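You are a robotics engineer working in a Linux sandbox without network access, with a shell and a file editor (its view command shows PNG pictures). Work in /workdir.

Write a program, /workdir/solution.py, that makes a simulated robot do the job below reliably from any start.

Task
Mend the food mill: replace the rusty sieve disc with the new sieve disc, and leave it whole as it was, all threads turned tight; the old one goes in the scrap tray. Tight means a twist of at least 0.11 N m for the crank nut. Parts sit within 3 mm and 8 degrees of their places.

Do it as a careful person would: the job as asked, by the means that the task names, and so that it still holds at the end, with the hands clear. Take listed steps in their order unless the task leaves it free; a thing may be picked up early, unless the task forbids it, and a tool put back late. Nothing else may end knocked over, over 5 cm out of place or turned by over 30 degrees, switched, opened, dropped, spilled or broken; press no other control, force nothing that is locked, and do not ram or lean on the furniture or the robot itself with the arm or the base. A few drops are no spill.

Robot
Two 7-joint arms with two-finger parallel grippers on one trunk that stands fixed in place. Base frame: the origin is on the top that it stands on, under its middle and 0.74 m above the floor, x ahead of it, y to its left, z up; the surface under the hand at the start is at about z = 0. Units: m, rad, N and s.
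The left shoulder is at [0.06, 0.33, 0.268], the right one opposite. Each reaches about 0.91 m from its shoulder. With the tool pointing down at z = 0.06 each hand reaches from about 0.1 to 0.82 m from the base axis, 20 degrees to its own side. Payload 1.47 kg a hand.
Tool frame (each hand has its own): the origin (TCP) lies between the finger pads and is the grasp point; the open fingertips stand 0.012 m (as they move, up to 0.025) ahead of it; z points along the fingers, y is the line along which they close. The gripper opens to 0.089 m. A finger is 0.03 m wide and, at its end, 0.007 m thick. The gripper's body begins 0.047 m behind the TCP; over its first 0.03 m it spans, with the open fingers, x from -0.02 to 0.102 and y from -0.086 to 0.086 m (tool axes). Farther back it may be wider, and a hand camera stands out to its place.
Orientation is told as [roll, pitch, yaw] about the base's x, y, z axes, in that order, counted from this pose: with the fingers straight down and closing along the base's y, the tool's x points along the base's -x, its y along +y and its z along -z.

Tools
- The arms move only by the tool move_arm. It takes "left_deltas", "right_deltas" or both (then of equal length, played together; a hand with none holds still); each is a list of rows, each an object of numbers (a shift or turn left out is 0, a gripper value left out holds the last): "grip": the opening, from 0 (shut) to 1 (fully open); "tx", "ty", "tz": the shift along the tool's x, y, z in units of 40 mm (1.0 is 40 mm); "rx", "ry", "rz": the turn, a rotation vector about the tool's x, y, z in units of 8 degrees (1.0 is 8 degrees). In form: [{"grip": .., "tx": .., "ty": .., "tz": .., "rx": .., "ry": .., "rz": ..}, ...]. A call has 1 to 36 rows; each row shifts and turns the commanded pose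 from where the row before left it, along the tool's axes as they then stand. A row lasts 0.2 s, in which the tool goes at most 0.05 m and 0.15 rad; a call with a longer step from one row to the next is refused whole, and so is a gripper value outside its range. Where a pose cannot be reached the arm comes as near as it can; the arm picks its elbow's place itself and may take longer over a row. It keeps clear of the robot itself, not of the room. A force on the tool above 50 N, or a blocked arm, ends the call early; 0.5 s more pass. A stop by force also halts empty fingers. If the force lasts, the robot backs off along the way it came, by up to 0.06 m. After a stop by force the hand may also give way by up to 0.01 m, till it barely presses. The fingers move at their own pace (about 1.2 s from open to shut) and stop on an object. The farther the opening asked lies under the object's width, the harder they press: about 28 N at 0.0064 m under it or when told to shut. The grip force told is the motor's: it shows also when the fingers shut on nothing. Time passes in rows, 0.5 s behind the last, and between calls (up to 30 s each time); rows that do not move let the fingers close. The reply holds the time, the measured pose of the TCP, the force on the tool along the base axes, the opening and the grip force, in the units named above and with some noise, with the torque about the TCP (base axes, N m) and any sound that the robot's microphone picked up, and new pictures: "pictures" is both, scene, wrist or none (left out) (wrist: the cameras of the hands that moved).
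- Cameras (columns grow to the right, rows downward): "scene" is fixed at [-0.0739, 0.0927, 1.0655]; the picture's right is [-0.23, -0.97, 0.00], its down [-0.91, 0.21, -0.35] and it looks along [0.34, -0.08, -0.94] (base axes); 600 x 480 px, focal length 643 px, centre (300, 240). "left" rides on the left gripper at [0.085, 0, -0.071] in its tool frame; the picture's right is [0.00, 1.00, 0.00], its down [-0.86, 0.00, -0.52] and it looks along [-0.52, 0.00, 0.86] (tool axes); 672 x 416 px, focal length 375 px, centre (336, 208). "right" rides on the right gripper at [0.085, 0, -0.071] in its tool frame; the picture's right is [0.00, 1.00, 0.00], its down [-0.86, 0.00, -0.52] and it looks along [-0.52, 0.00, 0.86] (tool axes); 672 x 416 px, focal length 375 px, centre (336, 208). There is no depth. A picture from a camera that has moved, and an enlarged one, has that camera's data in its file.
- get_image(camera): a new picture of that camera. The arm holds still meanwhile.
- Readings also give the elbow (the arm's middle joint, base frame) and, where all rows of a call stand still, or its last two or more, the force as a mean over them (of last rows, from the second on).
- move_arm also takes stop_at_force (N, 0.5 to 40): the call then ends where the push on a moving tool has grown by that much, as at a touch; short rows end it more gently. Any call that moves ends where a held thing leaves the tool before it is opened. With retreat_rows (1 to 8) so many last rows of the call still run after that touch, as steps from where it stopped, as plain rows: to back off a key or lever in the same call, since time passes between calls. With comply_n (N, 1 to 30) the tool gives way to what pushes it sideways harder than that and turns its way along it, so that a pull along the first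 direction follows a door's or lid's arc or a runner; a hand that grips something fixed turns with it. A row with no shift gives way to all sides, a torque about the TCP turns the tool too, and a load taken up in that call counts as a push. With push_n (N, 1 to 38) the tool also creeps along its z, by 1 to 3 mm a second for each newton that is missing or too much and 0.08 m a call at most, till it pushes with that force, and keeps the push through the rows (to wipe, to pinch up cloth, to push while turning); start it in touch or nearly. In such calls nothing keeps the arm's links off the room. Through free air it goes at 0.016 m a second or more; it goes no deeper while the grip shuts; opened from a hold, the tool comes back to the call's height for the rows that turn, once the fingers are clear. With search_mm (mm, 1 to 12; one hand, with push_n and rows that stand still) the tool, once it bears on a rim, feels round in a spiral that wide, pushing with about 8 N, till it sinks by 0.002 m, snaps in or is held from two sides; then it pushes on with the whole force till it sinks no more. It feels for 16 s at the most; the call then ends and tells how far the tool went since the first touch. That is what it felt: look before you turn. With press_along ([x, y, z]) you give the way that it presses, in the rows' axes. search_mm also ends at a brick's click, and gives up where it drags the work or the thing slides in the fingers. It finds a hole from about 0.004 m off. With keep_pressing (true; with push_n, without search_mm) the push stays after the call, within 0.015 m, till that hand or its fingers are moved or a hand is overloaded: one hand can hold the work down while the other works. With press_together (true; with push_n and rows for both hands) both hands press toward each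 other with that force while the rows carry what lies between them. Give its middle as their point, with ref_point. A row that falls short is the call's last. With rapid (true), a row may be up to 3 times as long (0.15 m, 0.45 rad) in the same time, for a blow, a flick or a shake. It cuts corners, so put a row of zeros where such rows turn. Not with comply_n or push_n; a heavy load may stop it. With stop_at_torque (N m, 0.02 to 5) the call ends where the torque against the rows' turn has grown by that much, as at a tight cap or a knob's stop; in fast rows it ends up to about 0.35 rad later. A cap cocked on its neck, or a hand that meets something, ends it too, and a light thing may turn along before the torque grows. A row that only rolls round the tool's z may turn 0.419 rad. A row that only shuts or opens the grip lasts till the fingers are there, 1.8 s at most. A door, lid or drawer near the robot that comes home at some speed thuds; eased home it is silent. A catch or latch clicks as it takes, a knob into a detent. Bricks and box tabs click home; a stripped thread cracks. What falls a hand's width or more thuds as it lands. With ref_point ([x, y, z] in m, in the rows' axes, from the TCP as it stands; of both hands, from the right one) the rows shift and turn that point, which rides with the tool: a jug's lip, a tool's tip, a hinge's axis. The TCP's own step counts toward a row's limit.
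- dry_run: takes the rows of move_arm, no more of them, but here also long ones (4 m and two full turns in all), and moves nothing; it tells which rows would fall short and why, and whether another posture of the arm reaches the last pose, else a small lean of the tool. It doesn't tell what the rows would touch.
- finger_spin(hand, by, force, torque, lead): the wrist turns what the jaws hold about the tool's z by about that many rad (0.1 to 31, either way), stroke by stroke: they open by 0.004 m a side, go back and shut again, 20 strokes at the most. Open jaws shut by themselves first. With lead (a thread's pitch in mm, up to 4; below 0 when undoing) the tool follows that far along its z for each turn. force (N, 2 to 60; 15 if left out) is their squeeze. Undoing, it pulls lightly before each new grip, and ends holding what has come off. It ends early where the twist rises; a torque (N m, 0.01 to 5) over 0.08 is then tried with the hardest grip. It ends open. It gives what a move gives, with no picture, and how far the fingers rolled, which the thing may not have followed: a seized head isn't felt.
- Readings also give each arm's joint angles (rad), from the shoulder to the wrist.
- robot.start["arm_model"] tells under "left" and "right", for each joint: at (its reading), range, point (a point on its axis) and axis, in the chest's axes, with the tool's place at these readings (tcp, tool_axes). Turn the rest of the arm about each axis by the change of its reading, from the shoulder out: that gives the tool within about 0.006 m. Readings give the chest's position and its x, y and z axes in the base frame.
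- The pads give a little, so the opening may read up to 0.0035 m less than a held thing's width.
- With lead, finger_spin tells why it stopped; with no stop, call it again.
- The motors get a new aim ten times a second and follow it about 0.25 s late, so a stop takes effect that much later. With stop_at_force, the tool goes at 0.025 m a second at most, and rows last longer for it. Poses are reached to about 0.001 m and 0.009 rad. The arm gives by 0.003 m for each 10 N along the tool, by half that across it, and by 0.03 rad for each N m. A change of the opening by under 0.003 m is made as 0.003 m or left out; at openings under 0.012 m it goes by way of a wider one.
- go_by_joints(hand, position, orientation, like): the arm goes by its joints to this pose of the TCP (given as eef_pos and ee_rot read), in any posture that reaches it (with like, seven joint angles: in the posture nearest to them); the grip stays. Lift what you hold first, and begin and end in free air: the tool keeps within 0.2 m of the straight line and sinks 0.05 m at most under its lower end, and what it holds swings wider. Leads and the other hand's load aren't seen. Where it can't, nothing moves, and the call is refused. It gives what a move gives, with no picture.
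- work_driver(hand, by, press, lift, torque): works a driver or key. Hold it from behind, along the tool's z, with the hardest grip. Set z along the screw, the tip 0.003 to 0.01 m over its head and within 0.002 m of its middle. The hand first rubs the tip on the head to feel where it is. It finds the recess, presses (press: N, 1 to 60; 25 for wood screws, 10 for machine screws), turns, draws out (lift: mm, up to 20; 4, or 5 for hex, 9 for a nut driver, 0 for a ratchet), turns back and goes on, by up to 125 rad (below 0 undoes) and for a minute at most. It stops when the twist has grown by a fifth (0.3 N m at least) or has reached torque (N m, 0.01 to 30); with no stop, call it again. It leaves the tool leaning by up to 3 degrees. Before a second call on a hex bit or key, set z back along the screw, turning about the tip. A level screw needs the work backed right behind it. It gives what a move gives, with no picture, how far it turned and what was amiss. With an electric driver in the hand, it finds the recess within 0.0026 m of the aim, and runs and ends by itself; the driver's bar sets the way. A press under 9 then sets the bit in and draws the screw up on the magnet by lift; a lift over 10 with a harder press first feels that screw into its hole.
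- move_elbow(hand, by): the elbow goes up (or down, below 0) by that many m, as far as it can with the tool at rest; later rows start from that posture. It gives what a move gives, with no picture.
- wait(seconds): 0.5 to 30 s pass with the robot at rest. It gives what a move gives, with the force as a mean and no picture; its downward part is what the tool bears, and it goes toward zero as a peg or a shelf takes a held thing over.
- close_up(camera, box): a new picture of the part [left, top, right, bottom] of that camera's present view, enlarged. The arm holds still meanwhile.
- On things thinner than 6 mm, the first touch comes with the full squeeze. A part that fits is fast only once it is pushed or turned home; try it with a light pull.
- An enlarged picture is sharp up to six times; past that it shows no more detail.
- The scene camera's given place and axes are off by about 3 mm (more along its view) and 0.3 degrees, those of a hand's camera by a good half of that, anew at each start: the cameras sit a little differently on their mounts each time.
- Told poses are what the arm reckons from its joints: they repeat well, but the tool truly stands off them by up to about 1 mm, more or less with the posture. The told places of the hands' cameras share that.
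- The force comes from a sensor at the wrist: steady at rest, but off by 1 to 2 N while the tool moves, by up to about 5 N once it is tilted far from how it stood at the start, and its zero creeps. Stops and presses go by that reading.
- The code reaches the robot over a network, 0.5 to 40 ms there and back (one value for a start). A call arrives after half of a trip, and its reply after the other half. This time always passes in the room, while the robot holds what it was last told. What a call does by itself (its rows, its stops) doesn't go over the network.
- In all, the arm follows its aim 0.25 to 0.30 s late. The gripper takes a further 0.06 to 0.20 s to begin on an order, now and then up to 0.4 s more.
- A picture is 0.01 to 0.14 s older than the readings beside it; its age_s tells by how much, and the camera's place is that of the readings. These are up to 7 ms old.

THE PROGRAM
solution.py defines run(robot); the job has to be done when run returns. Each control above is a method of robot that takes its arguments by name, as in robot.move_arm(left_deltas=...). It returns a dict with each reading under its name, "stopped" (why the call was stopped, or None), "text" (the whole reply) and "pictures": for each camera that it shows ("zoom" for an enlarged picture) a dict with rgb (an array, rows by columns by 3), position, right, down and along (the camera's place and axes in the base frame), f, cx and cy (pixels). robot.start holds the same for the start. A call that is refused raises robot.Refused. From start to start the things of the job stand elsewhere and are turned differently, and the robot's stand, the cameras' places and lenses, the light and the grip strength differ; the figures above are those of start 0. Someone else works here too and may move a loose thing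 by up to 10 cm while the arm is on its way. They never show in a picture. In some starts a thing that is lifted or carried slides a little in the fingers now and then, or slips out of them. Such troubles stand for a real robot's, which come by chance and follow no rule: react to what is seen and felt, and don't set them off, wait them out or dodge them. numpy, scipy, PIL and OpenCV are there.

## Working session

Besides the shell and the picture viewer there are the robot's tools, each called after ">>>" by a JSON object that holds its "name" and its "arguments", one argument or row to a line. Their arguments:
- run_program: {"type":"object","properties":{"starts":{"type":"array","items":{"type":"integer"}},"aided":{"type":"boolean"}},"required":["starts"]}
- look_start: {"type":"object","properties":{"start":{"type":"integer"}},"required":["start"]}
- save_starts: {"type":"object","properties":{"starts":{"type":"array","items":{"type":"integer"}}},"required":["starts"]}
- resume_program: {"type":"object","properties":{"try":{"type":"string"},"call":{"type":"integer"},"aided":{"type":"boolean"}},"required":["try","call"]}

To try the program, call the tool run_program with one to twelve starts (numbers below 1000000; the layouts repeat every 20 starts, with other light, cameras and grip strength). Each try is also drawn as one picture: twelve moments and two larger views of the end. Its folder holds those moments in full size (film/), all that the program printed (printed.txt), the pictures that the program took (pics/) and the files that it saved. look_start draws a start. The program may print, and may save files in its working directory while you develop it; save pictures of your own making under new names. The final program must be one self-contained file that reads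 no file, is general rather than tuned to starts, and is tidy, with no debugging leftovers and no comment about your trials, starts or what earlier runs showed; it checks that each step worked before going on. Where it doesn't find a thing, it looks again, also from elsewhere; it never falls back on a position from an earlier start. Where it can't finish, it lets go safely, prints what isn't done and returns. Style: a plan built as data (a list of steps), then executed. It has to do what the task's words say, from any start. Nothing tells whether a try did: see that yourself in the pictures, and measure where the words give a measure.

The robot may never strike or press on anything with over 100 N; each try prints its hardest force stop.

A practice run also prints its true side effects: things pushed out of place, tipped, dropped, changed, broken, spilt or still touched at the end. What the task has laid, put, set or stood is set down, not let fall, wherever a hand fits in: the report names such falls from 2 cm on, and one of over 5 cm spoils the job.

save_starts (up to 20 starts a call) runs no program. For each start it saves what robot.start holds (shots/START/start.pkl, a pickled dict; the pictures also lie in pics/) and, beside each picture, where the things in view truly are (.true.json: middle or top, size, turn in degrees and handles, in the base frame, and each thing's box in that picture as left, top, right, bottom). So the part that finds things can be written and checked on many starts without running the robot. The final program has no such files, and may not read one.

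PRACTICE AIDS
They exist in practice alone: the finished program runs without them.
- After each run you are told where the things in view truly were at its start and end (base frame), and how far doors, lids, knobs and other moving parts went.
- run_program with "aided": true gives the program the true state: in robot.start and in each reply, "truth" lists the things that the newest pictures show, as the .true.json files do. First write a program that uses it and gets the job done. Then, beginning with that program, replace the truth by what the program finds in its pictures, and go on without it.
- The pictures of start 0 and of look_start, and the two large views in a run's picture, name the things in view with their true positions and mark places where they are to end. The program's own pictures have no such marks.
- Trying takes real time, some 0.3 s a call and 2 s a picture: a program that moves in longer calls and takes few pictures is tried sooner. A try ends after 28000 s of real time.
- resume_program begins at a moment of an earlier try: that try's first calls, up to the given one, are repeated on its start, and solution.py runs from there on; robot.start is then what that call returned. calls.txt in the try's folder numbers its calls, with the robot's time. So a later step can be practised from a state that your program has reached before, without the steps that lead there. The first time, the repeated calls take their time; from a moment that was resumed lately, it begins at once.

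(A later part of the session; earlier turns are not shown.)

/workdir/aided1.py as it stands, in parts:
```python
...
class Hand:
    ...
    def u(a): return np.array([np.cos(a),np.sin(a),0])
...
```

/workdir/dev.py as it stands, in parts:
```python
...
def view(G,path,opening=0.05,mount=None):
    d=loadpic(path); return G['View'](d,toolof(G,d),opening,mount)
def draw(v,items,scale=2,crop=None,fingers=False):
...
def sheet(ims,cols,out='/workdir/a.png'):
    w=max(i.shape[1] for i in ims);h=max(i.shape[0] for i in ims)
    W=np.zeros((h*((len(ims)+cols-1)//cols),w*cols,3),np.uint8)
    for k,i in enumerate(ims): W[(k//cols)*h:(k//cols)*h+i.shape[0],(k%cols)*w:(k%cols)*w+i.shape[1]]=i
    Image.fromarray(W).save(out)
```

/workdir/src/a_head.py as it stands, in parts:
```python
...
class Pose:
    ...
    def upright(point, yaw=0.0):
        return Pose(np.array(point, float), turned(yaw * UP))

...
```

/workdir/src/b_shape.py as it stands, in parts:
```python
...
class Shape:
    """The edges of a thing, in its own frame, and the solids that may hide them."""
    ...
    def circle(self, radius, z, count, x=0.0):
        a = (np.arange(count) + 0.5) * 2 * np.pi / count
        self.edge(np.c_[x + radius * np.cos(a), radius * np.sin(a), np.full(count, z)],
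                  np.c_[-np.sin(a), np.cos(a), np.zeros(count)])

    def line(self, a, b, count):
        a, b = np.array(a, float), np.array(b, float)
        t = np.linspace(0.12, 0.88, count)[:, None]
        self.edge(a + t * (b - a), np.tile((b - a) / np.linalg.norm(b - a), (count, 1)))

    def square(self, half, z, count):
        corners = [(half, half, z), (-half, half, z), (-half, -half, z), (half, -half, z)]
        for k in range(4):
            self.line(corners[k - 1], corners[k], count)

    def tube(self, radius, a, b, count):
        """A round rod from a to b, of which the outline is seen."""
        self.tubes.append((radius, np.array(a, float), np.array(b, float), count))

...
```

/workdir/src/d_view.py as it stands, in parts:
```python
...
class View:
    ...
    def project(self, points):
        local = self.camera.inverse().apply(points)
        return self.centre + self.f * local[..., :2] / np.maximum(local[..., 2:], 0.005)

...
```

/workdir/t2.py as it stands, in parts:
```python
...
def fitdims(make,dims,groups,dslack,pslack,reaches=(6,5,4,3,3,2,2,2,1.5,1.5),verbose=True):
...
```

View /workdir/a.png

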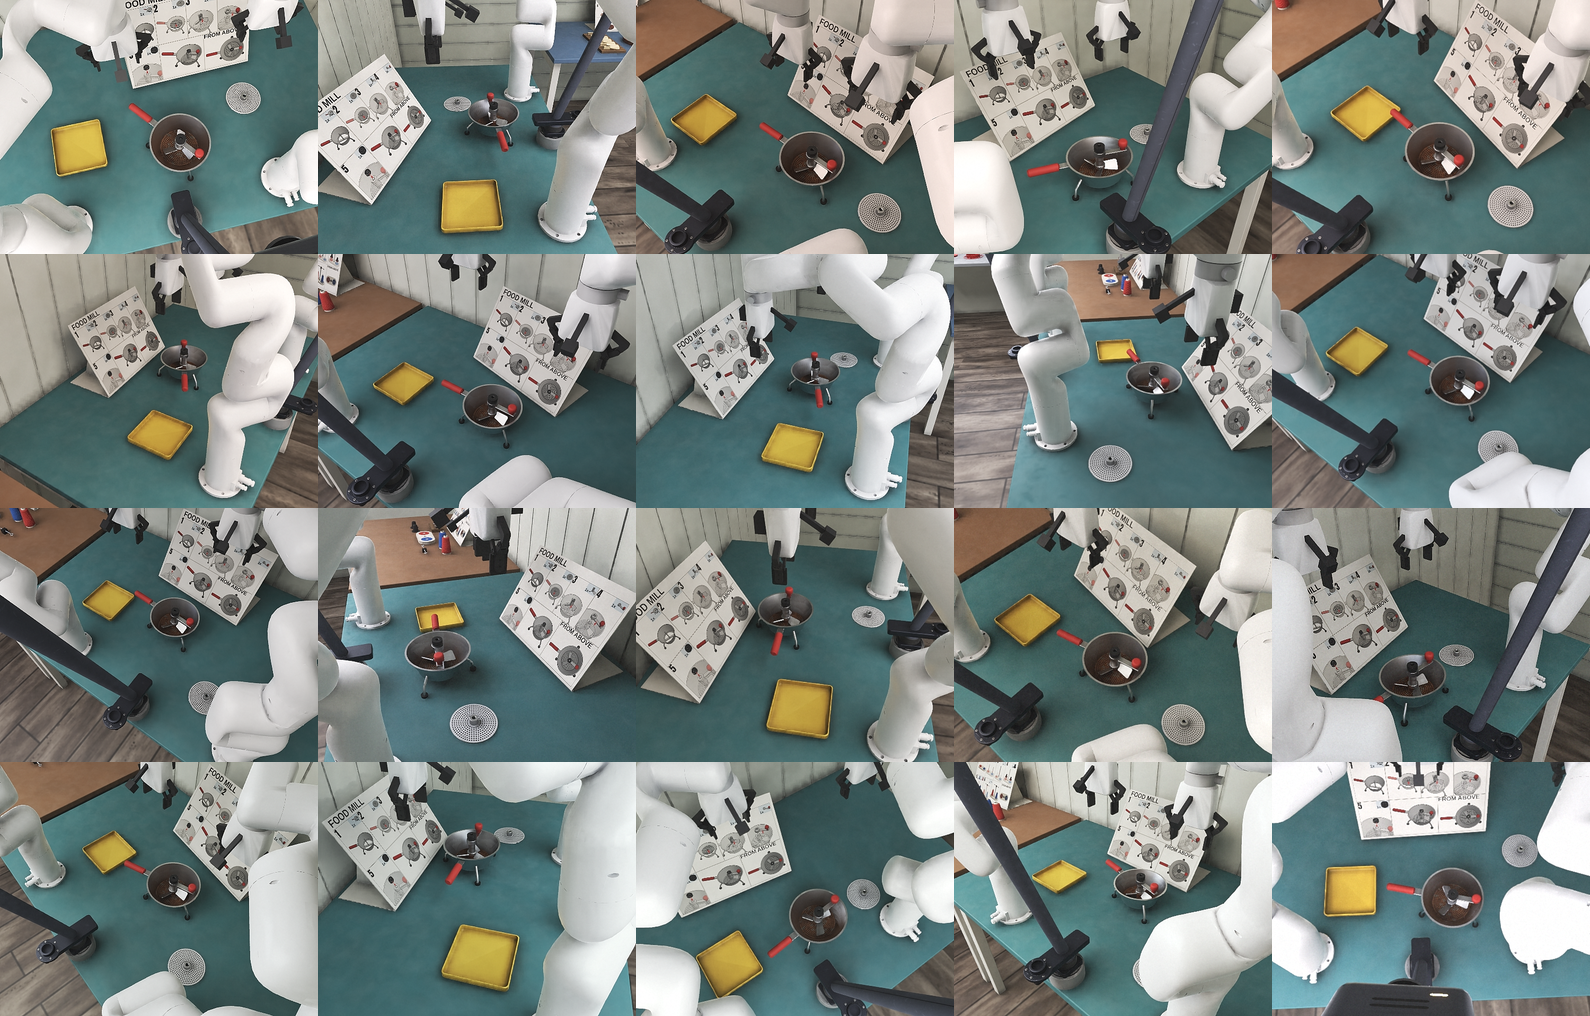

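```bash
cd /workdir && sed -n '/^def job/,$p' runs/012_start3/solution.py; cat runs/012_start3/printed.txt | cut -c1-200 | head -70; sed -n '/^def job/,$p;/^def run/,$p' runs/010_start16/solution.py | head -50; cut -c1-250 runs/010_start16/printed.txt | head -50
```

```text
def job(rig):
    L,R=Hand(rig,'left'),Hand(rig,'right'); T=rig.T; Z=np.array([0,0,1.])
    def st(tag):
        print(tag,rig.last['t'],R.p,'yaw',round(np.degrees(R.yaw),1),'F',R.read('force'),'Tq',R.read('wrist_torque'),'o',R.read('opening'),'j7',R.read('joint angles')[6],'|'.join(f"{T[n]['centre']} y{T[n]['yaw']}" for n in('food mill bowl','crank nut','mill crank')))
    def turn(a,lead=0.00125,rate=0.4,tail=0,**kw):
        n=int(np.ceil(abs(a)/rate)); rows=[{'rz':a/n/np.radians(8),'tz':lead*a/n/2/np.pi/0.04}]*n+[{'tx':0.}]*tail
        return rig.call('move_arm',right_deltas=rows,**kw)
    L.rest()
    c=np.array(T['crank nut']['centre']); c[2]=0
    R.line(c+0.25*Z,R.easy(c,0.7),grip=0.05); R.line(c+0.136*Z,step=0.02); R.look('a')
    st('open'); R.grip(0); st('shut')
    for k in range(8): turn(-np.radians(4),tail=2); st('undo')
    for k in range(12):
        turn(np.radians(4),tail=2); st('do')
        if abs(R.read('wrist_torque')[2])>0.27: break
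    for k in range(3): turn(-np.radians(1),tail=2); st('back')
    R.look('a')
    for k in range(3):
        try: turn(-4.6)
        except robot_ref[0] as e: print(e); turn(-4.6,lead=0)
        st('stroke'); R.grip(0.04); turn(4.6,lead=0); R.grip(0); st('regrip')
    R.look('a')
    for k in range(4):
        R.grip(0.04); turn(-4.6,lead=0); R.grip(0); st('regrip')
        o=turn(4.6,stop_at_torque=0.06); st('stroke')
        if o['stopped']: break
    R.look('a'); st('end')
robot_ref=[]
_run=run
def run(robot): robot_ref.append(robot.Refused); _run(robot)
open 10.0 [ 0.223  -0.0891  0.1363] yaw 15.7 F [-0.4, 0.1, 0.5] Tq [-0.02, -0.05, 0.0] o 0.05 j7 -2.154 [0.247, -0.044, 0.059] y-110.0|[0.222, -0.089, 0.117] y-110.0|[0.211, -0.119, 0.11] y-110.0
shut 11.4 [ 0.2229 -0.0889  0.1364] yaw 15.7 F [-0.6, 0.5, 0.5] Tq [0.01, -0.06, -0.01] o 0.0295 j7 -2.152 [0.247, -0.044, 0.059] y-110.0|[0.222, -0.089, 0.117] y-110.0|[0.211, -0.119, 0.111] y-110.0
undo 12.5 [ 0.2229 -0.0888  0.1364] yaw 19.5 F [-0.6, 0.2, 0.3] Tq [0.0, -0.04, -0.18] o 0.0295 j7 -2.211 [0.247, -0.044, 0.059] y-110.0|[0.222, -0.089, 0.117] y-106.0|[0.211, -0.119, 0.111] y-109.0
undo 13.7 [ 0.2229 -0.0888  0.1365] yaw 23.6 F [-0.6, 0.1, 0.5] Tq [0.03, -0.03, -0.17] o 0.0295 j7 -2.274 [0.247, -0.044, 0.059] y-110.0|[0.222, -0.089, 0.117] y-102.0|[0.211, -0.119, 0.111] y-109.0
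undo 14.8 [ 0.2229 -0.0887  0.1365] yaw 27.7 F [-0.4, 0.1, 0.3] Tq [-0.02, -0.05, -0.14] o 0.0295 j7 -2.339 [0.247, -0.044, 0.059] y-110.0|[0.222, -0.089, 0.117] y-98.0|[0.211, -0.119, 0.11] y-109.0
undo 15.9 [ 0.2229 -0.0887  0.1365] yaw 31.8 F [-0.4, 0.1, 0.2] Tq [0.02, 0.0, -0.09] o 0.0295 j7 -2.402 [0.247, -0.044, 0.059] y-110.0|[0.222, -0.089, 0.117] y-94.0|[0.211, -0.119, 0.11] y-109.0
undo 17.1 [ 0.2228 -0.0886  0.1365] yaw 35.8 F [-0.2, -0.3, 0.7] Tq [0.07, 0.0, -0.08] o 0.0295 j7 -2.464 [0.247, -0.044, 0.059] y-110.0|[0.222, -0.089, 0.117] y-90.0|[0.211, -0.119, 0.11] y-109.0
undo 18.2 [ 0.2228 -0.0886  0.1365] yaw 39.8 F [-0.2, 0.0, 0.4] Tq [0.03, -0.04, -0.05] o 0.0295 j7 -2.525 [0.247, -0.044, 0.059] y-110.0|[0.222, -0.089, 0.117] y-86.0|[0.211, -0.119, 0.11] y-109.0
undo 19.3 [ 0.2226 -0.0887  0.1364] yaw 44.0 F [-0.5, -0.1, 0.4] Tq [0.05, -0.03, -0.01] o 0.0295 j7 -2.592 [0.247, -0.044, 0.059] y-110.0|[0.222, -0.089, 0.117] y-82.0|[0.212, -0.119, 0.11] y-108.0
undo 20.5 [ 0.2225 -0.0887  0.1364] yaw 47.7 F [-0.2, -0.1, 0.4] Tq [0.03, 0.01, 0.0] o 0.0295 j7 -2.649 [0.247, -0.044, 0.059] y-110.0|[0.222, -0.089, 0.117] y-78.0|[0.212, -0.119, 0.11] y-108.0
do 21.6 [ 0.2226 -0.0887  0.1364] yaw 43.9 F [-0.1, 0.1, 0.5] Tq [-0.03, -0.03, 0.01] o 0.0295 j7 -2.592 [0.247, -0.044, 0.059] y-110.0|[0.222, -0.089, 0.117] y-82.0|[0.211, -0.119, 0.11] y-109.0
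do 22.7 [ 0.2226 -0.0888  0.1364] yaw 39.9 F [-0.3, -0.1, 0.5] Tq [-0.01, -0.07, 0.04] o 0.0295 j7 -2.531 [0.247, -0.044, 0.059] y-110.0|[0.222, -0.089, 0.117] y-86.0|[0.211, -0.119, 0.11] y-110.0
do 23.9 [ 0.2226 -0.0888  0.1364] yaw 36.0 F [-0.1, 0.0, 0.3] Tq [-0.04, -0.03, 0.08] o 0.0295 j7 -2.471 [0.247, -0.044, 0.059] y-110.0|[0.222, -0.089, 0.117] y-90.0|[0.211, -0.119, 0.11] y-111.0
do 25.0 [ 0.2226 -0.0889  0.1364] yaw 32.1 F [0.0, -0.3, 0.6] Tq [0.0, -0.05, 0.11] o 0.0295 j7 -2.412 [0.247, -0.044, 0.059] y-110.0|[0.222, -0.089, 0.117] y-94.0|[0.211, -0.119, 0.11] y-111.0
do 26.1 [ 0.2227 -0.0889  0.1364] yaw 28.3 F [0.0, -0.7, 0.4] Tq [0.07, -0.01, 0.12] o 0.0295 j7 -2.354 [0.247, -0.044, 0.059] y-110.0|[0.222, -0.089, 0.117] y-97.0|[0.211, -0.119, 0.11] y-111.0
do 27.3 [ 0.2227 -0.089   0.1364] yaw 24.5 F [0.6, -0.6, 0.3] Tq [0.06, 0.06, 0.13] o 0.0295 j7 -2.297 [0.247, -0.044, 0.059] y-110.0|[0.222, -0.089, 0.117] y-101.0|[0.211, -0.119, 0.111] y-111.0
do 28.4 [ 0.2227 -0.089   0.1363] yaw 20.1 F [0.3, -0.4, 0.6] Tq [0.05, 0.01, 0.15] o 0.0295 j7 -2.232 [0.247, -0.044, 0.059] y-110.0|[0.222, -0.089, 0.117] y-105.0|[0.211, -0.119, 0.111] y-111.0
do 29.6 [ 0.2224 -0.0891  0.1363] yaw 16.2 F [-1.9, -2.1, 1.7] Tq [-0.02, 0.02, 0.11] o 0.0293 j7 -2.171 [0.247, -0.044, 0.059] y-110.0|[0.222, -0.089, 0.117] y-106.0|[0.211, -0.119, 0.111] y-111.0
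do 30.7 [ 0.2225 -0.0892  0.1364] yaw 12.2 F [-0.6, -0.2, 0.6] Tq [-0.05, 0.01, 0.05] o 0.0288 j7 -2.11 [0.247, -0.044, 0.059] y-110.0|[0.222, -0.089, 0.117] y-106.0|[0.211, -0.119, 0.111] y-111.0
do 31.8 [ 0.2226 -0.0892  0.1364] yaw 8.3 F [0.0, 0.0, 0.2] Tq [-0.02, -0.03, 0.12] o 0.028 j7 -2.037 [0.247, -0.044, 0.059] y-110.0|[0.222, -0.089, 0.117] y-106.0|[0.211, -0.119, 0.111] y-111.0
do 33.0 [ 0.2226 -0.0892  0.1364] yaw 4.2 F [0.4, -0.3, 0.1] Tq [0.05, 0.01, 0.12] o 0.028 j7 -1.976 [0.247, -0.044, 0.059] y-110.0|[0.222, -0.089, 0.117] y-110.0|[0.211, -0.119, 0.111] y-111.0
do 34.1 [ 0.2221 -0.0892  0.1365] yaw 0.4 F [-1.7, -0.3, 0.6] Tq [0.02, -0.02, 0.32] o 0.0275 j7 -1.916 [0.249, -0.045, 0.059] y-112.0|[0.222, -0.089, 0.117] y-112.0|[0.209, -0.119, 0.111] y-113.0
back 35.2 [ 0.2223 -0.089   0.1365] yaw 0.8 F [-2.1, -2.0, 1.1] Tq [0.0, 0.01, -0.12] o 0.0275 j7 -1.922 [0.249, -0.044, 0.059] y-112.0|[0.222, -0.089, 0.117] y-112.0|[0.209, -0.118, 0.111] y-113.0
back 36.4 [ 0.2224 -0.0891  0.1365] yaw 1.6 F [-0.3, 0.3, 0.0] Tq [-0.03, 0.01, -0.19] o 0.0275 j7 -1.934 [0.249, -0.044, 0.059] y-112.0|[0.222, -0.089, 0.117] y-111.0|[0.209, -0.118, 0.111] y-113.0
back 37.5 [ 0.2224 -0.0891  0.1365] yaw 2.6 F [-0.3, 0.0, 0.3] Tq [0.01, -0.01, -0.18] o 0.0275 j7 -1.95 [0.249, -0.044, 0.059] y-112.0|[0.222, -0.089, 0.117] y-110.0|[0.21, -0.119, 0.111] y-113.0
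stroke 39.7 [ 0.2217 -0.0888  0.1369] yaw 115.2 F [0.5, -4.5, 1.3] Tq [0.08, 0.04, -0.02] o 0.0275 j7 -3.063 [0.246, -0.043, 0.059] y-108.0|[0.222, -0.089, 0.117] y2.0|[0.213, -0.12, 0.11] y-106.0
regrip 45.5 [ 0.2227 -0.0892  0.1373] yaw -148.8 F [1.7, -2.5, 0.5] Tq [-0.01, -0.08, -0.01] o 0.0288 j7 1.213 [0.246, -0.043, 0.059] y-108.0|[0.222, -0.089, 0.117] y3.0|[0.213, -0.12, 0.11] y-106.0
stroke 48.9 [ 0.2223 -0.0896  0.1383] yaw 115.3 F [-0.1, -3.4, 0.9] Tq [-0.04, 0.0, -0.01] o 0.0285 j7 -3.067 [0.245, -0.042, 0.059] y-107.0|[0.222, -0.089, 0.118] y-92.0|[0.213, -0.12, 0.109] y-105.0
regrip 54.1 [ 0.2225 -0.0886  0.1381] yaw -148.8 F [-0.2, -0.1, 0.3] Tq [-0.03, -0.04, -0.02] o 0.0293 j7 1.204 [0.245, -0.042, 0.059] y-107.0|[0.222, -0.089, 0.118] y-92.0|[0.213, -0.12, 0.109] y-105
stroke 57.4 [ 0.2222 -0.089   0.1394] yaw 115.1 F [0.4, -3.7, 0.5] Tq [-0.02, -0.04, -0.01] o 0.0293 j7 -3.065 [0.244, -0.041, 0.059] y-106.0|[0.222, -0.089, 0.119] y173.0|[0.212, -0.12, 0.109] y-105.
regrip 62.8 [ 0.2223 -0.0888  0.1401] yaw -148.4 F [-0.7, 0.4, 0.2] Tq [0.02, -0.03, 0.0] o 0.0295 j7 1.183 [0.244, -0.041, 0.059] y-106.0|[0.222, -0.089, 0.119] y173.0|[0.213, -0.12, 0.109] y-105.0
regrip 68.7 [ 0.2218 -0.0889  0.1399] yaw 115.1 F [-0.4, 0.9, 0.3] Tq [-0.05, -0.02, 0.0] o 0.0293 j7 -3.061 [0.244, -0.041, 0.059] y-106.0|[0.222, -0.089, 0.119] y173.0|[0.212, -0.12, 0.109] y-105.0
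stroke 73.7 [ 0.2222 -0.0884  0.1389] yaw -148.7 F [-0.1, 0.0, 0.3] Tq [-0.01, -0.04, 0.01] o 0.028 j7 1.192 [0.244, -0.041, 0.059] y-106.0|[0.222, -0.089, 0.118] y-83.0|[0.212, -0.119, 0.109] y-109.0
regrip 79.4 [ 0.2219 -0.0891  0.1381] yaw 115.1 F [-1.4, -0.6, 0.2] Tq [-0.02, -0.02, 0.02] o 0.0285 j7 -3.067 [0.244, -0.041, 0.059] y-106.0|[0.222, -0.089, 0.118] y-83.0|[0.212, -0.119, 0.109] y-109
stroke 82.7 [ 0.2223 -0.0882  0.1372] yaw -148.5 F [-0.3, 0.0, 0.1] Tq [-0.08, -0.04, 0.01] o 0.028 j7 1.197 [0.244, -0.041, 0.059] y-106.0|[0.222, -0.088, 0.117] y11.0|[0.212, -0.118, 0.11] y-110.0
regrip 88.3 [ 0.2222 -0.0888  0.1375] yaw 114.9 F [-0.1, -0.1, 0.2] Tq [0.04, 0.0, 0.0] o 0.0293 j7 -3.063 [0.244, -0.041, 0.059] y-106.0|[0.222, -0.088, 0.117] y11.0|[0.212, -0.118, 0.11] y-110.0
   STOP 54 move_arm 90.4 stopped in row 6 (right hand): the torque grew by the amount asked; the commanded pose is now the measured one
stroke 90.4 [ 0.2217 -0.0878  0.1371] yaw 13.4 F [1.0, 0.0, 0.7] Tq [-0.04, 0.01, -0.14] o 0.0275 j7 -1.421 [0.244, -0.041, 0.059] y-106.0|[0.222, -0.088, 0.117] y-99.0|[0.211, -0.117, 0.11] y-111.0
end 90.4 [ 0.2217 -0.0878  0.1371] yaw 13.4 F [1.0, 0.0, 0.7] Tq [-0.04, 0.01, -0.14] o 0.0275 j7 -1.421 [0.244, -0.041, 0.059] y-106.0|[0.222, -0.088, 0.117] y-99.0|[0.211, -0.117, 0.11] y-111.0
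def run(robot):
    b=Bot(robot)
    b.go('left',[0.3,0.35,0.34])
    def J(): print('      J',b.last['right_joint angles'],b.last['right_elbow'],b.last['t'])
    for x,y in [(0.202,-0.295),(0.209,-0.45),(0.116,-0.158),(0.245,-0.293)]:
        az=np.arctan2(y+0.33,x-0.06)
        for psi in (-0.5,-1.57,-3.0):
            u=np.array([np.cos(az),np.sin(az),0]); 
            try:
                b.call('go_by_joints',hand='right',position=list(np.array([0.06,-0.33,0.32])+0.33*u),orientation=[0,0,az+psi],like=[az,-0.5,0,2.4,0,1.3,-3.14-psi])
            except robot.Refused as e: print('refused',e); continue
            p,R=b.pose('right')
            rows=b.rows(p,R,np.array([x,y,0.12]),R,0.04)+b.rows(np.array([x,y,0.12]),R,np.array([x,y,0.033]),R,0.02)
            o=robot.dry_run(right_deltas=rows)
            print(x,y,psi,len(rows),{k:v for k,v in o.items() if k not in('text','truth','pictures')} ); J()
    for x,y in [(0.202,-0.295),(0.209,-0.45),(0.116,-0.158)]:
        az=np.arctan2(y+0.33,x-0.06);psi=-1.57;u=np.array([np.cos(az),np.sin(az),0])
        b.call('go_by_joints',hand='right',position=list(np.array([0.06,-0.33,0.32])+0.33*u),orientation=[0,0,az+psi],like=[az,-0.5,0,2.4,0,1.3,-3.14-psi]);J()
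        b.go('right',np.array([0.06,-0.33,0.2])+0.28*u);J()
        b.go('right',[x,y,0.16]);J()
        b.go('right',[x,y,0.05]);J()
        b.go('right',[x,y,0.16]);J()
        b.go('right',np.array([0.06,-0.33,0.3])+0.33*u);J()
go left [0.3  0.35 0.34] -> [0.2998 0.3509 0.3408] [-0.002, 0.002, -0.002] F [0.1, -0.2, 0.0] open 0.0889 stop None
0.202 -0.295 -0.5 12 {'stopped': None, 'right hand would fall short': "row 7, 8, 9, 10, 11, 12 (row 7: the arm would meet the robot's body; short by 0.009 m and 0.0 rad; no clear posture reaches the last pose from here; it does with the tool turned b
      J [0.325, -0.51, -0.065, 2.253, -0.031, 1.396, -2.609] [-0.0311, -0.364, 0.5491] 9.8
0.202 -0.295 -1.57 12 {'stopped': None, 'right hand would fall short': "row 7, 9, 10, 11, 12 (row 7: the arm would meet the robot's body; short by 0.015 m and 0.0 rad; no clear posture reaches the last pose from here; it does with the tool turned by 
      J [0.354, -0.51, -0.086, 2.253, -0.045, 1.398, -1.525] [-0.0301, -0.3679, 0.5488] 11.7
0.202 -0.295 -3.0 12 {'stopped': None, 'right hand would fall short': 'row 10, 11, 12 (row 10: joint 2, 4 at its end (1 is at the shoulder); short by 0.019 m and 0.0 rad; another posture of the arm reaches the last pose)'}
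      J [0.229, -0.506, 0.01, 2.253, 0.005, 1.398, -0.145] [-0.0341, -0.3509, 0.5499] 14.0
0.209 -0.45 -0.5 12 {'stopped': None, 'every row is in reach': ''}
      J [-0.606, -0.508, -0.059, 2.251, -0.026, 1.396, -2.615] [-0.021, -0.278, 0.5499] 17.6
0.209 -0.45 -1.57 12 {'stopped': None, 'every row is in reach': ''}
      J [-0.613, -0.51, -0.051, 2.253, -0.026, 1.398, -1.546] [-0.021, -0.2762, 0.5489] 19.5
0.209 -0.45 -3.0 12 {'stopped': None, 'every row is in reach': ''}
      J [-0.67, -0.508, -0.005, 2.251, -0.003, 1.4, -0.134] [-0.016, -0.27, 0.5502] 21.9
0.116 -0.158 -0.5 12 {'stopped': None, 'every row is in reach': ''}
      J [1.412, -0.517, -0.122, 2.255, -0.058, 1.398, -2.587] [0.0512, -0.429, 0.549] 25.4
0.116 -0.158 -1.57 12 {'stopped': None, 'every row is in reach': ''}
      J [1.215, -0.508, 0.033, 2.253, 0.016, 1.398, -1.585] [0.0249, -0.4199, 0.549] 27.2
0.116 -0.158 -3.0 12 {'stopped': None, 'every row is in reach': ''}
      J [1.288, -0.508, -0.023, 2.251, -0.014, 1.4, -0.129] [0.0341, -0.4229, 0.55] 29.6
0.245 -0.293 -0.5 12 {'stopped': None, 'every row is in reach': ''}
      J [0.323, -0.508, -0.099, 2.25, -0.044, 1.4, -2.595] [-0.0301, -0.3661, 0.549] 33.2
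0.245 -0.293 -1.57 12 {'stopped': None, 'every row is in reach': ''}
      J [0.225, -0.51, -0.023, 2.255, -0.009, 1.396, -1.56] [-0.0348, -0.3531, 0.549] 35.1
0.245 -0.293 -3.0 12 {'stopped': None, 'every row is in reach': ''}
      J [0.192, -0.508, 0.003, 2.253, 0.002, 1.398, -0.141] [-0.035, -0.348, 0.5498] 37.4
      J [0.37, -0.513, -0.098, 2.253, -0.049, 1.4, -1.524] [-0.03, -0.37, 0.549] 39.7
go right [ 0.3319 -0.263   0.2   ] -> [ 0.3318 -0.2631  0.1995] [0.0, -0.002, -1.326] F [0.0, 0.1, 0.0] open 0.0889 stop None
      J [0.356, -0.658, -0.105, 2.695, -0.073, 1.103, -1.508] [-0.0669, -0.3829, 0.532] 41.7
go right [ 0.202 -0.295  0.16 ] -> [ 0.2024 -0.2943  0.1604] [0.0, -0.002, -1.328] F [0.1, 0.0, -0.1] open 0.0889 stop None
      J [0.312, -1.389, -0.063, 3.084, -0.063, 1.449, -1.506] [-0.2039, -0.4189, 0.3721] 43.6
go right [ 0.202 -0.295  0.05 ] -> [ 0.2024 -0.2943  0.1604] [0.0, -0.002, -1.328] F [0.1, 0.1, -0.1] open 0.0889 stop None
      J [0.312, -1.389, -0.063, 3.082, -0.063, 1.449, -1.506] [-0.2039, -0.4189, 0.3721] 44.4
go right [ 0.202 -0.295  0.16 ] -> [ 0.2016 -0.2954  0.1601] [0.0, -0.002, -1.328] F [-0.1, 0.0, -0.1] open 0.0889 stop None
      J [0.129, -1.401, 0.105, 3.084, 0.103, 1.457, -1.677] [-0.218, -0.3611, 0.3691] 46.1
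go right [ 0.3804 -0.251   0.3   ] -> [ 0.3811 -0.2511  0.2995] [0.0, 0.0, -1.326] F [0.0, -0.1, 0.1] open 0.0889 stop None
      J [0.063, -0.515, 0.141, 2.309, 0.072, 1.342, -1.644] [-0.0391, -0.329, 0.5489] 48.4
      J [-0.592, -0.508, -0.065, 2.251, -0.033, 1.4, -1.534] [-0.0221, -0.2791, 0.5491] 50.6
go right [ 0.2781 -0.5056  0.2   ] -> [ 0.2777 -0.5074  0.1999] [-0.002, 0.0, -2.25] F [0.0, 0.0, 0.0] open 0.0889 stop None
      J [-0.585, -0.649, -0.089, 2.69, -0.061, 1.105, -1.522] [-0.056, -0.2588, 0.5329] 53.4
go right [ 0.209 -0.45   0.16 ] -> [ 0.2091 -0.4506  0.1592] [-0.004, 0.0, -2.25] F [-0.2, -0.2, 0.0] open 0.0889 stop None
      J [-0.616, -1.068, -0.063, 3.0, -0.059, 1.211, -1.518] [-0.1311, -0.199, 0.455] 55.1
go right [ 0.209 -0.45   0.05 ] -> [ 0.2093 -0.4494  0.0505] [-0.002, 0.0, -2.25] F [0.0, 0.1, 0.0] open 0.0889 stop None
      J [-0.171, -0.86, -0.848, 3.157, -0.859, 0.852, -1.049] [-0.1429, -0.335, 0.485] 57.1
go right [ 0.209 -0.45   0.16 ] -> [ 0.2093 -0.4497  0.1598] [-0.002, 0.0, -2.25] F [-0.1, -0.1, 0.0] open 0.0889 stop None
      J [-0.098, -1.215, -0.55, 2.971, -0.524, 1.363, -1.082] [-0.2001, -0.3322, 0.412] 58.9
go right [ 0.317 -0.537  0.3  ] -> [ 0.3162 -0.5376  0.3004] [-0.002, -0.002, -2.25] F [-0.1, 0.0, -0.2] open 0.0889 stop None
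      J [0.19, -0.679, -0.648, 2.288, -0.393, 1.438, -1.178] [-0.083, -0.3901, 0.5219] 61.0
      J [1.23, -0.51, 0.019, 2.251, 0.005, 1.4, -1.581] [0.0272, -0.4211, 0.5491] 63.7
go right [ 0.1467 -0.0638  0.2   ] -> [ 0.1453 -0.062   0.1993] [0.002, 0.0, -0.314] F [-0.1, 0.0, 0.2] open 0.0889 stop None
      J [1.23, -0.649, 0.03, 2.693, 0.021, 1.096, -1.583] [0.0131, -0.4572, 0.5329] 66.4
```

```bash
cd /workdir && cat > t6.py <<'EOF'
from t2 import *
np.set_printoptions(suppress=True)
m2=Pose(*pickle.load(open('mj2.pkl','rb'))); m2l=Pose(*pickle.load(open('m2l.pkl','rb')))
def mill(r,z,x0,x1,w,zs):
    s=Shape(.09); s.circle(.0919,.0922,90); s.circle(.0867,.0922,90); s.tube(r,(-x0,0,z),(-x1,0,z),14)
    for y in(-w,w): s.line((-.093,y,zs),(-x0+.004,y,zs),5)
    s.line((-x1,-.006,z),(-x1,.006,z),3)
    return s
def tray(o,i,z):
    s=Shape(.02); s.square(o,z,20); s.square(i,z,20); return s
q='runs/011_start2/pics/'
V=lambda n,o=.05:view(G,q+n+'.png',o,m2 if 'right' in n else m2l)
ims=[]
def go(make,dims,groups,ds,ps):
    sh,poses=fitdims(make,dims,groups,ds,ps); ims.extend(draw(v,[(sh,p)],1) for g,p in zip(groups,poses) for v in g[0])
go(mill,dict(r=.011,z=.09,x0=.115,x1=.2,w=.009,zs=.09),[([V('009_right',.0888),V('014_right',.06),V('022_right'),V('019_right',.06)],Pose.upright([.3086,-.0911,0],np.radians(-91))),([V('002_left',.0888),V('005_left',.0888)],Pose.upright([.309,-.09,0],np.radians(-91)))],dict(z=.005,zs=.005,x1=.005,x0=0),[.003,.003,0.0002,0,0,.1])
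go(tray,dict(o=.08,i=.076,z=.02),[([V('002_left',.0888),V('005_left',.0888),V('100_left',.04),V('093_left',.0215)],Pose.upright([.25,.32,0]))],{},[.003,.003,0.0002,0,0,.1])
sheet(ims,3)
def col(n,p,r=3):
    v=V(n); u=v.project(np.array(p)).astype(int); a=np.median(v.rgb[u[1]-r:u[1]+r,u[0]-r:u[0]+r].reshape(-1,3),0); t=np.log(a+25); print(n,p,a,(t[0]-t[1]).round(2),(t[2]-t[1]).round(2))
col('002_left',[.25,.32,0]);col('002_left',[.45,.32,0]);col('002_left',[.312,.07,.1]);col('009_right',[.4,-.45,0]);col('009_right',[.33,-.29,0],8);col('100_left',[.27,.32,0],12);col('022_right',[.3086,-.082,.126]);col('022_right',[.3086,-.157,.128])
EOF
python3 t6.py
```

```text
{'r': 0.011, 'z': 0.0815, 'x0': 0.115, 'x1': 0.1983, 'w': 0.01, 'zs': 0.0833}
   [ 0.3084 -0.091   0.0004] -90.8 0.0 [0.88, 0.85, 0.77, 0.83]
   [ 0.3084 -0.09   -0.    ] -90.6 0.0 [0.92, 0.93]
{'o': 0.0792, 'i': 0.0781, 'z': 0.0205}
   [0.2502 0.3176 0.    ] 0.1 0.0 [0.96, 0.94, 0.92, 0.48]
002_left [0.25, 0.32, 0] [197.  173.5  79. ] 0.11 -0.65
002_left [0.45, 0.32, 0] [ 71. 109. 109.] -0.33 0.0
002_left [0.312, 0.07, 0.1] [173.   62.5  57. ] 0.82 -0.06
009_right [0.4, -0.45, 0] [53.  77.  74.5] -0.27 -0.02
009_right [0.33, -0.29, 0] [144.5 141.  135.5] 0.02 -0.03
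100_left [0.27, 0.32, 0] [84. 63. 49.] 0.21 -0.17
022_right [0.3086, -0.082, 0.126] [45. 43. 41.] 0.03 -0.03
022_right [0.3086, -0.157, 0.128] [169.  55.  51.] 0.89 -0.05
```

View /workdir/a.png

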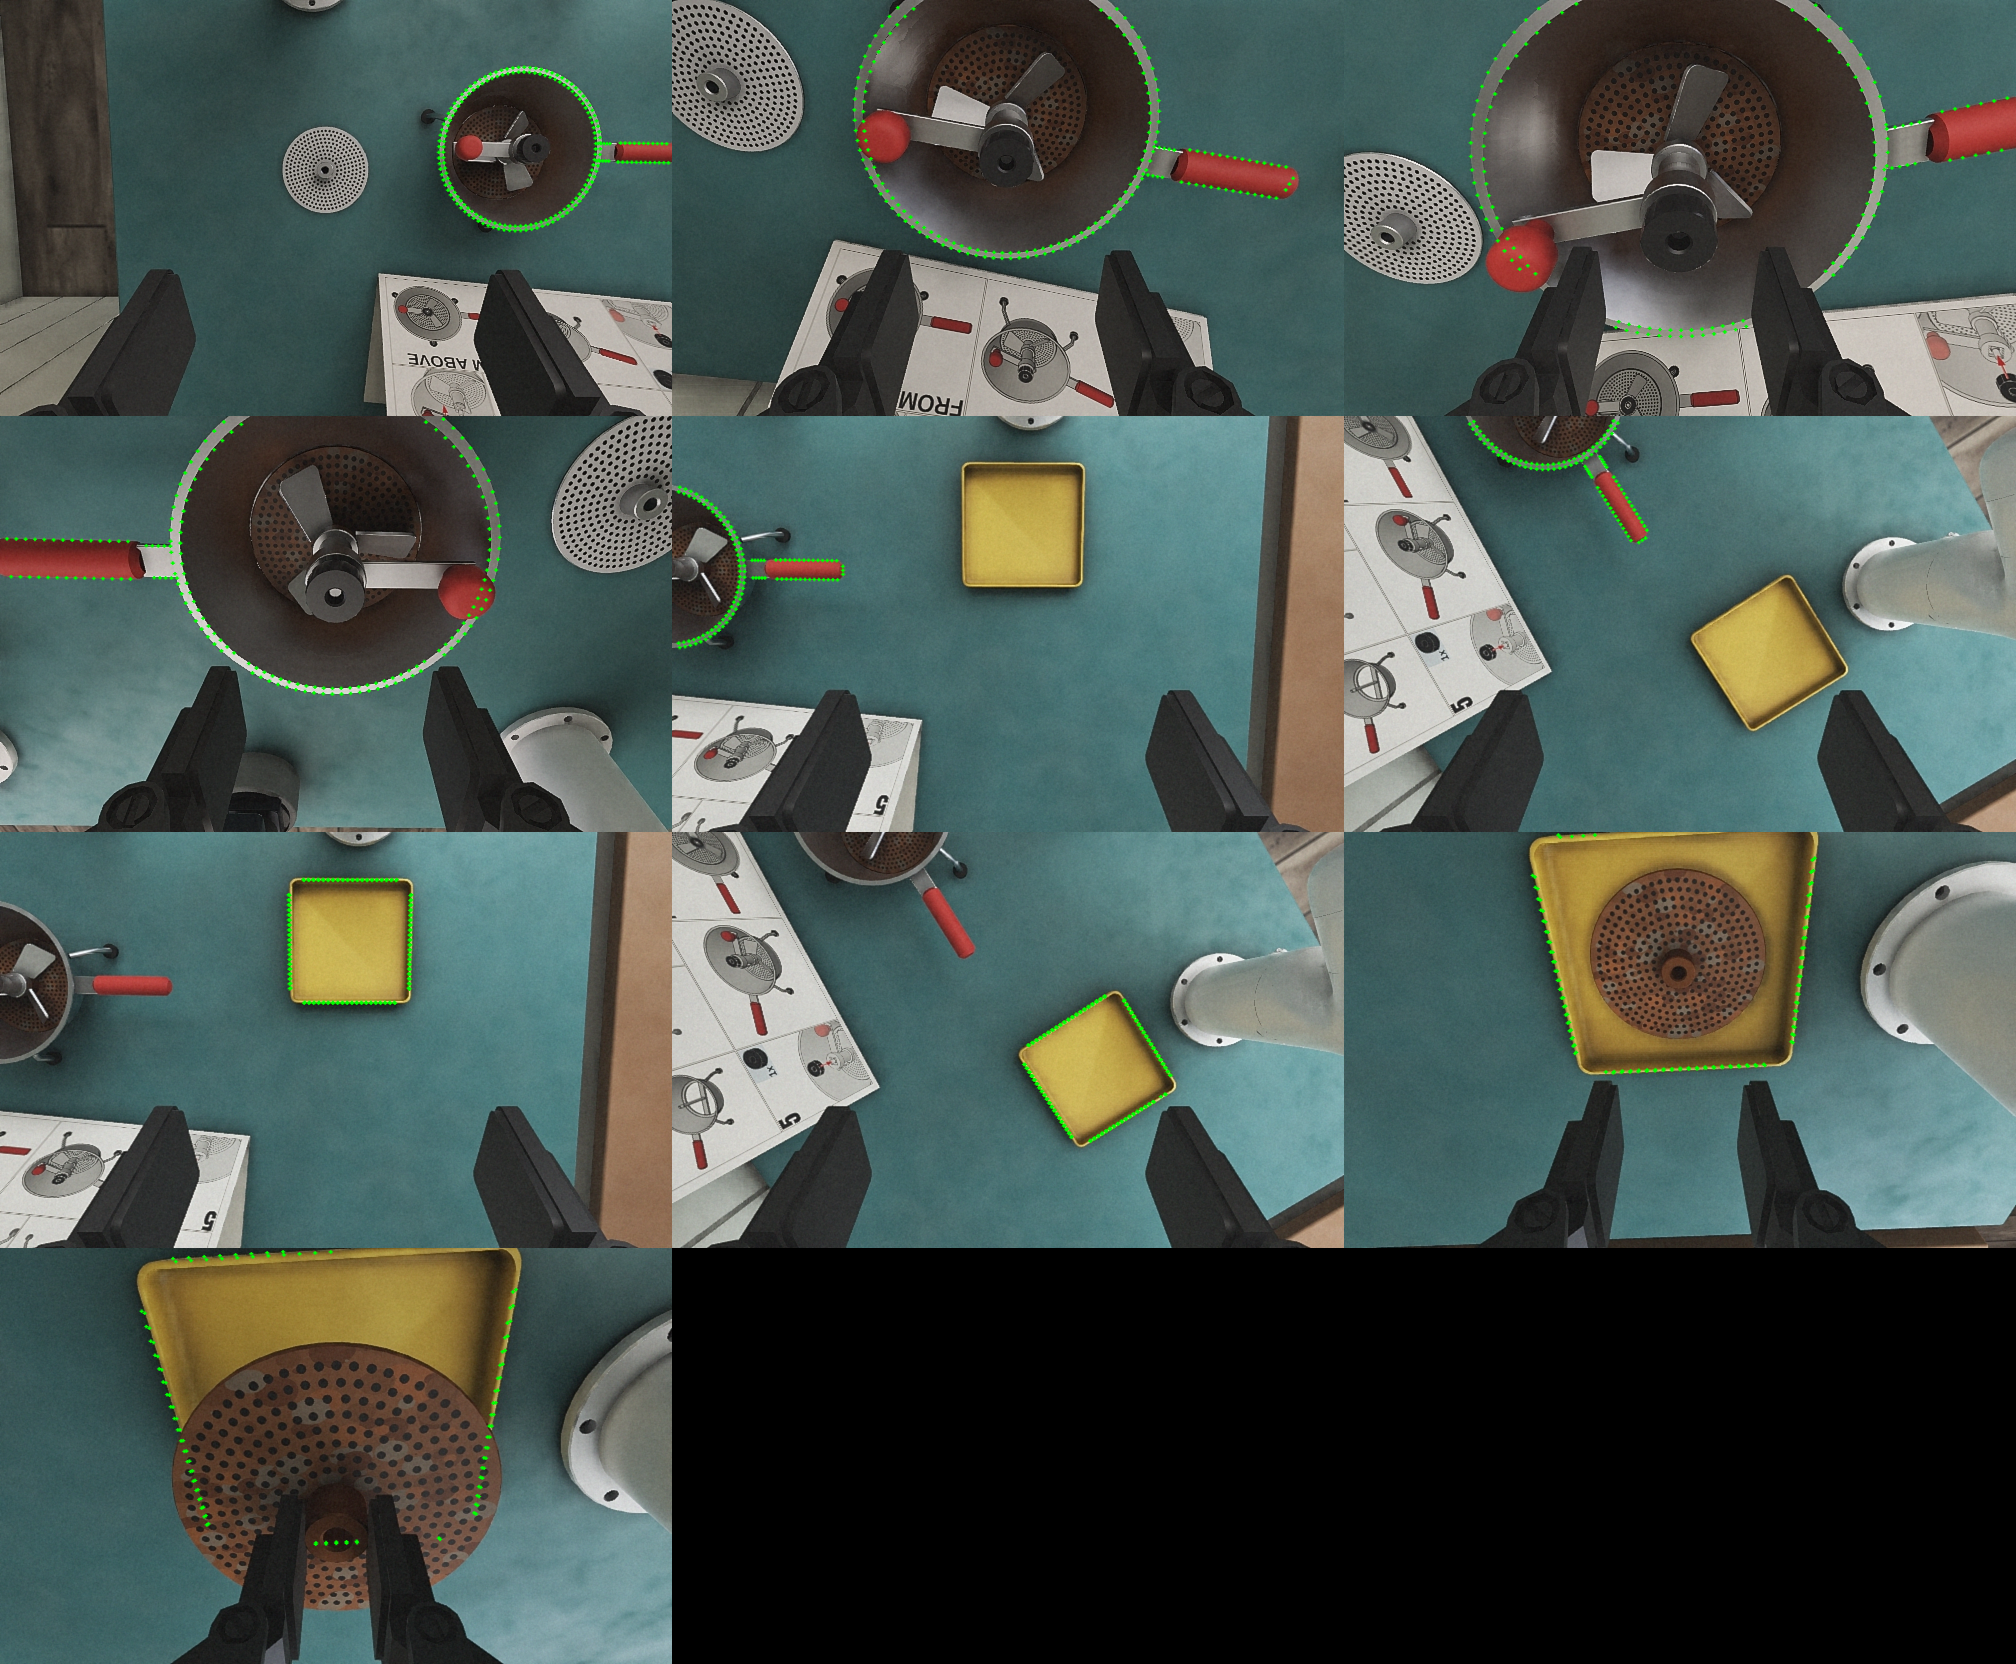

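```bash
cd /workdir && python3 - <<'EOF'
import pickle,numpy as np
for s in (0,3,8,10):
    st=pickle.load(open(f'shots/{s}/start.pkl','rb'))
    if s==0: print([k for k in st]); print(st['arm_model'].keys(), st['arm_model']['right'].keys() if isinstance(st['arm_model']['right'],dict) else st['arm_model']['right']); print(st['arm_model']['right'])
    print(s,st['chest position'],st['chest axes'])
EOF
mkdir -p old && cp -r src old/src0 && mv t1.py t2.py t3.py t4.py t5.py t6.py lib0.py tab.py old/
```

```text
['stopped', 'text', 't', 'left_eef_pos', 'left_ee_rot', 'left_force', 'left_wrist_torque', 'left_opening', 'left_finger_force', 'left_joint angles', 'left_elbow', 'right_eef_pos', 'right_ee_rot', 'right_force', 'right_wrist_torque', 'right_opening', 'right_finger_force', 'right_joint angles', 'right_elbow', 'chest position', 'chest axes', 'pictures', 'arm_model']
dict_keys(['left', 'right']) dict_keys(['at', 'range', 'point', 'axis', 'slides', 'tcp', 'tool_axes'])
{'at': [1.27776, -0.78854, -0.69621, 2.14955, -0.47421, 1.63904, -2.43159], 'range': [[-3.05433, 3.05433], [-2.02458, 2.05949], [-3.05433, 3.05433], [-0.05236, 3.15905], [-3.05433, 3.05433], [-1.65806, 3.10669], [-3.05433, 3.05433]], 'point': [[0.06, -0.33, 0.0], [0.06, -0.33, 0.0], [0.0, -0.529, 0.2066], [0.0404, -0.5115, 0.2351], [0.319, -0.3189, 0.328], [0.319, -0.3189, 0.328], [0.3768, -0.2693, 0.2311]], 'axis': [[0.0, 0.0, 1.0], [-0.9574, 0.2889, 0.0], [-0.2049, -0.6791, 0.7049], [-0.604, 0.6544, 0.4548], [0.7568, 0.6498, 0.0701], [-0.6514, 0.7587, -0.0007], [0.0019, 0.0007, -1.0]], 'slides': [False, False, False, False, False, False, False], 'tcp': [0.3771, -0.2692, 0.0813], 'tool_axes': [[-1.0, 0.0006, -0.0019], [0.0006, 1.0, 0.0007], [0.0019, 0.0007, -1.0]]}
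0 [-0.0001, 0.0, 0.2681] [[1.0, 0.0004, 0.0], [-0.0004, 1.0, 0.0], [0.0, 0.0, 1.0]]
3 [0.0001, 0.0002, 0.268] [[1.0, 0.0004, 0.0], [-0.0004, 1.0, 0.0], [0.0, 0.0, 1.0]]
8 [-0.0, -0.0001, 0.2681] [[1.0, 0.0, 0.0], [0.0, 1.0, 0.0], [0.0, 0.0, 1.0]]
10 [-0.0001, -0.0, 0.2681] [[1.0, 0.0, 0.0], [0.0, 1.0, 0.0], [0.0, 0.0, 1.0]]
```

>>> {"name": "save_starts", "arguments": {
  "starts": [20,21,22,23,24,25,26,27,28,29,30,31]
}}

```text
shots/20: start.pkl, pics/000_scene.true.json, pics/000_right.true.json, pics/000_left.true.json
shots/21: start.pkl, pics/000_scene.true.json, pics/000_right.true.json, pics/000_left.true.json
shots/22: start.pkl, pics/000_scene.true.json, pics/000_right.true.json, pics/000_left.true.json
shots/23: start.pkl, pics/000_scene.true.json, pics/000_right.true.json, pics/000_left.true.json
shots/24: start.pkl, pics/000_scene.true.json, pics/000_right.true.json, pics/000_left.true.json
shots/25: start.pkl, pics/000_scene.true.json, pics/000_right.true.json, pics/000_left.true.json
shots/26: start.pkl, pics/000_scene.true.json, pics/000_right.true.json, pics/000_left.true.json
shots/27: start.pkl, pics/000_scene.true.json, pics/000_right.true.json, pics/000_left.true.json
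shots/28: start.pkl, pics/000_scene.true.json, pics/000_right.true.json, pics/000_left.true.json
shots/29: start.pkl, pics/000_scene.true.json, pics/000_right.true.json, pics/000_left.true.json
shots/30: start.pkl, pics/000_scene.true.json, pics/000_right.true.json, pics/000_left.true.json
shots/31: start.pkl, pics/000_scene.true.json, pics/000_right.true.json, pics/000_left.true.json
```

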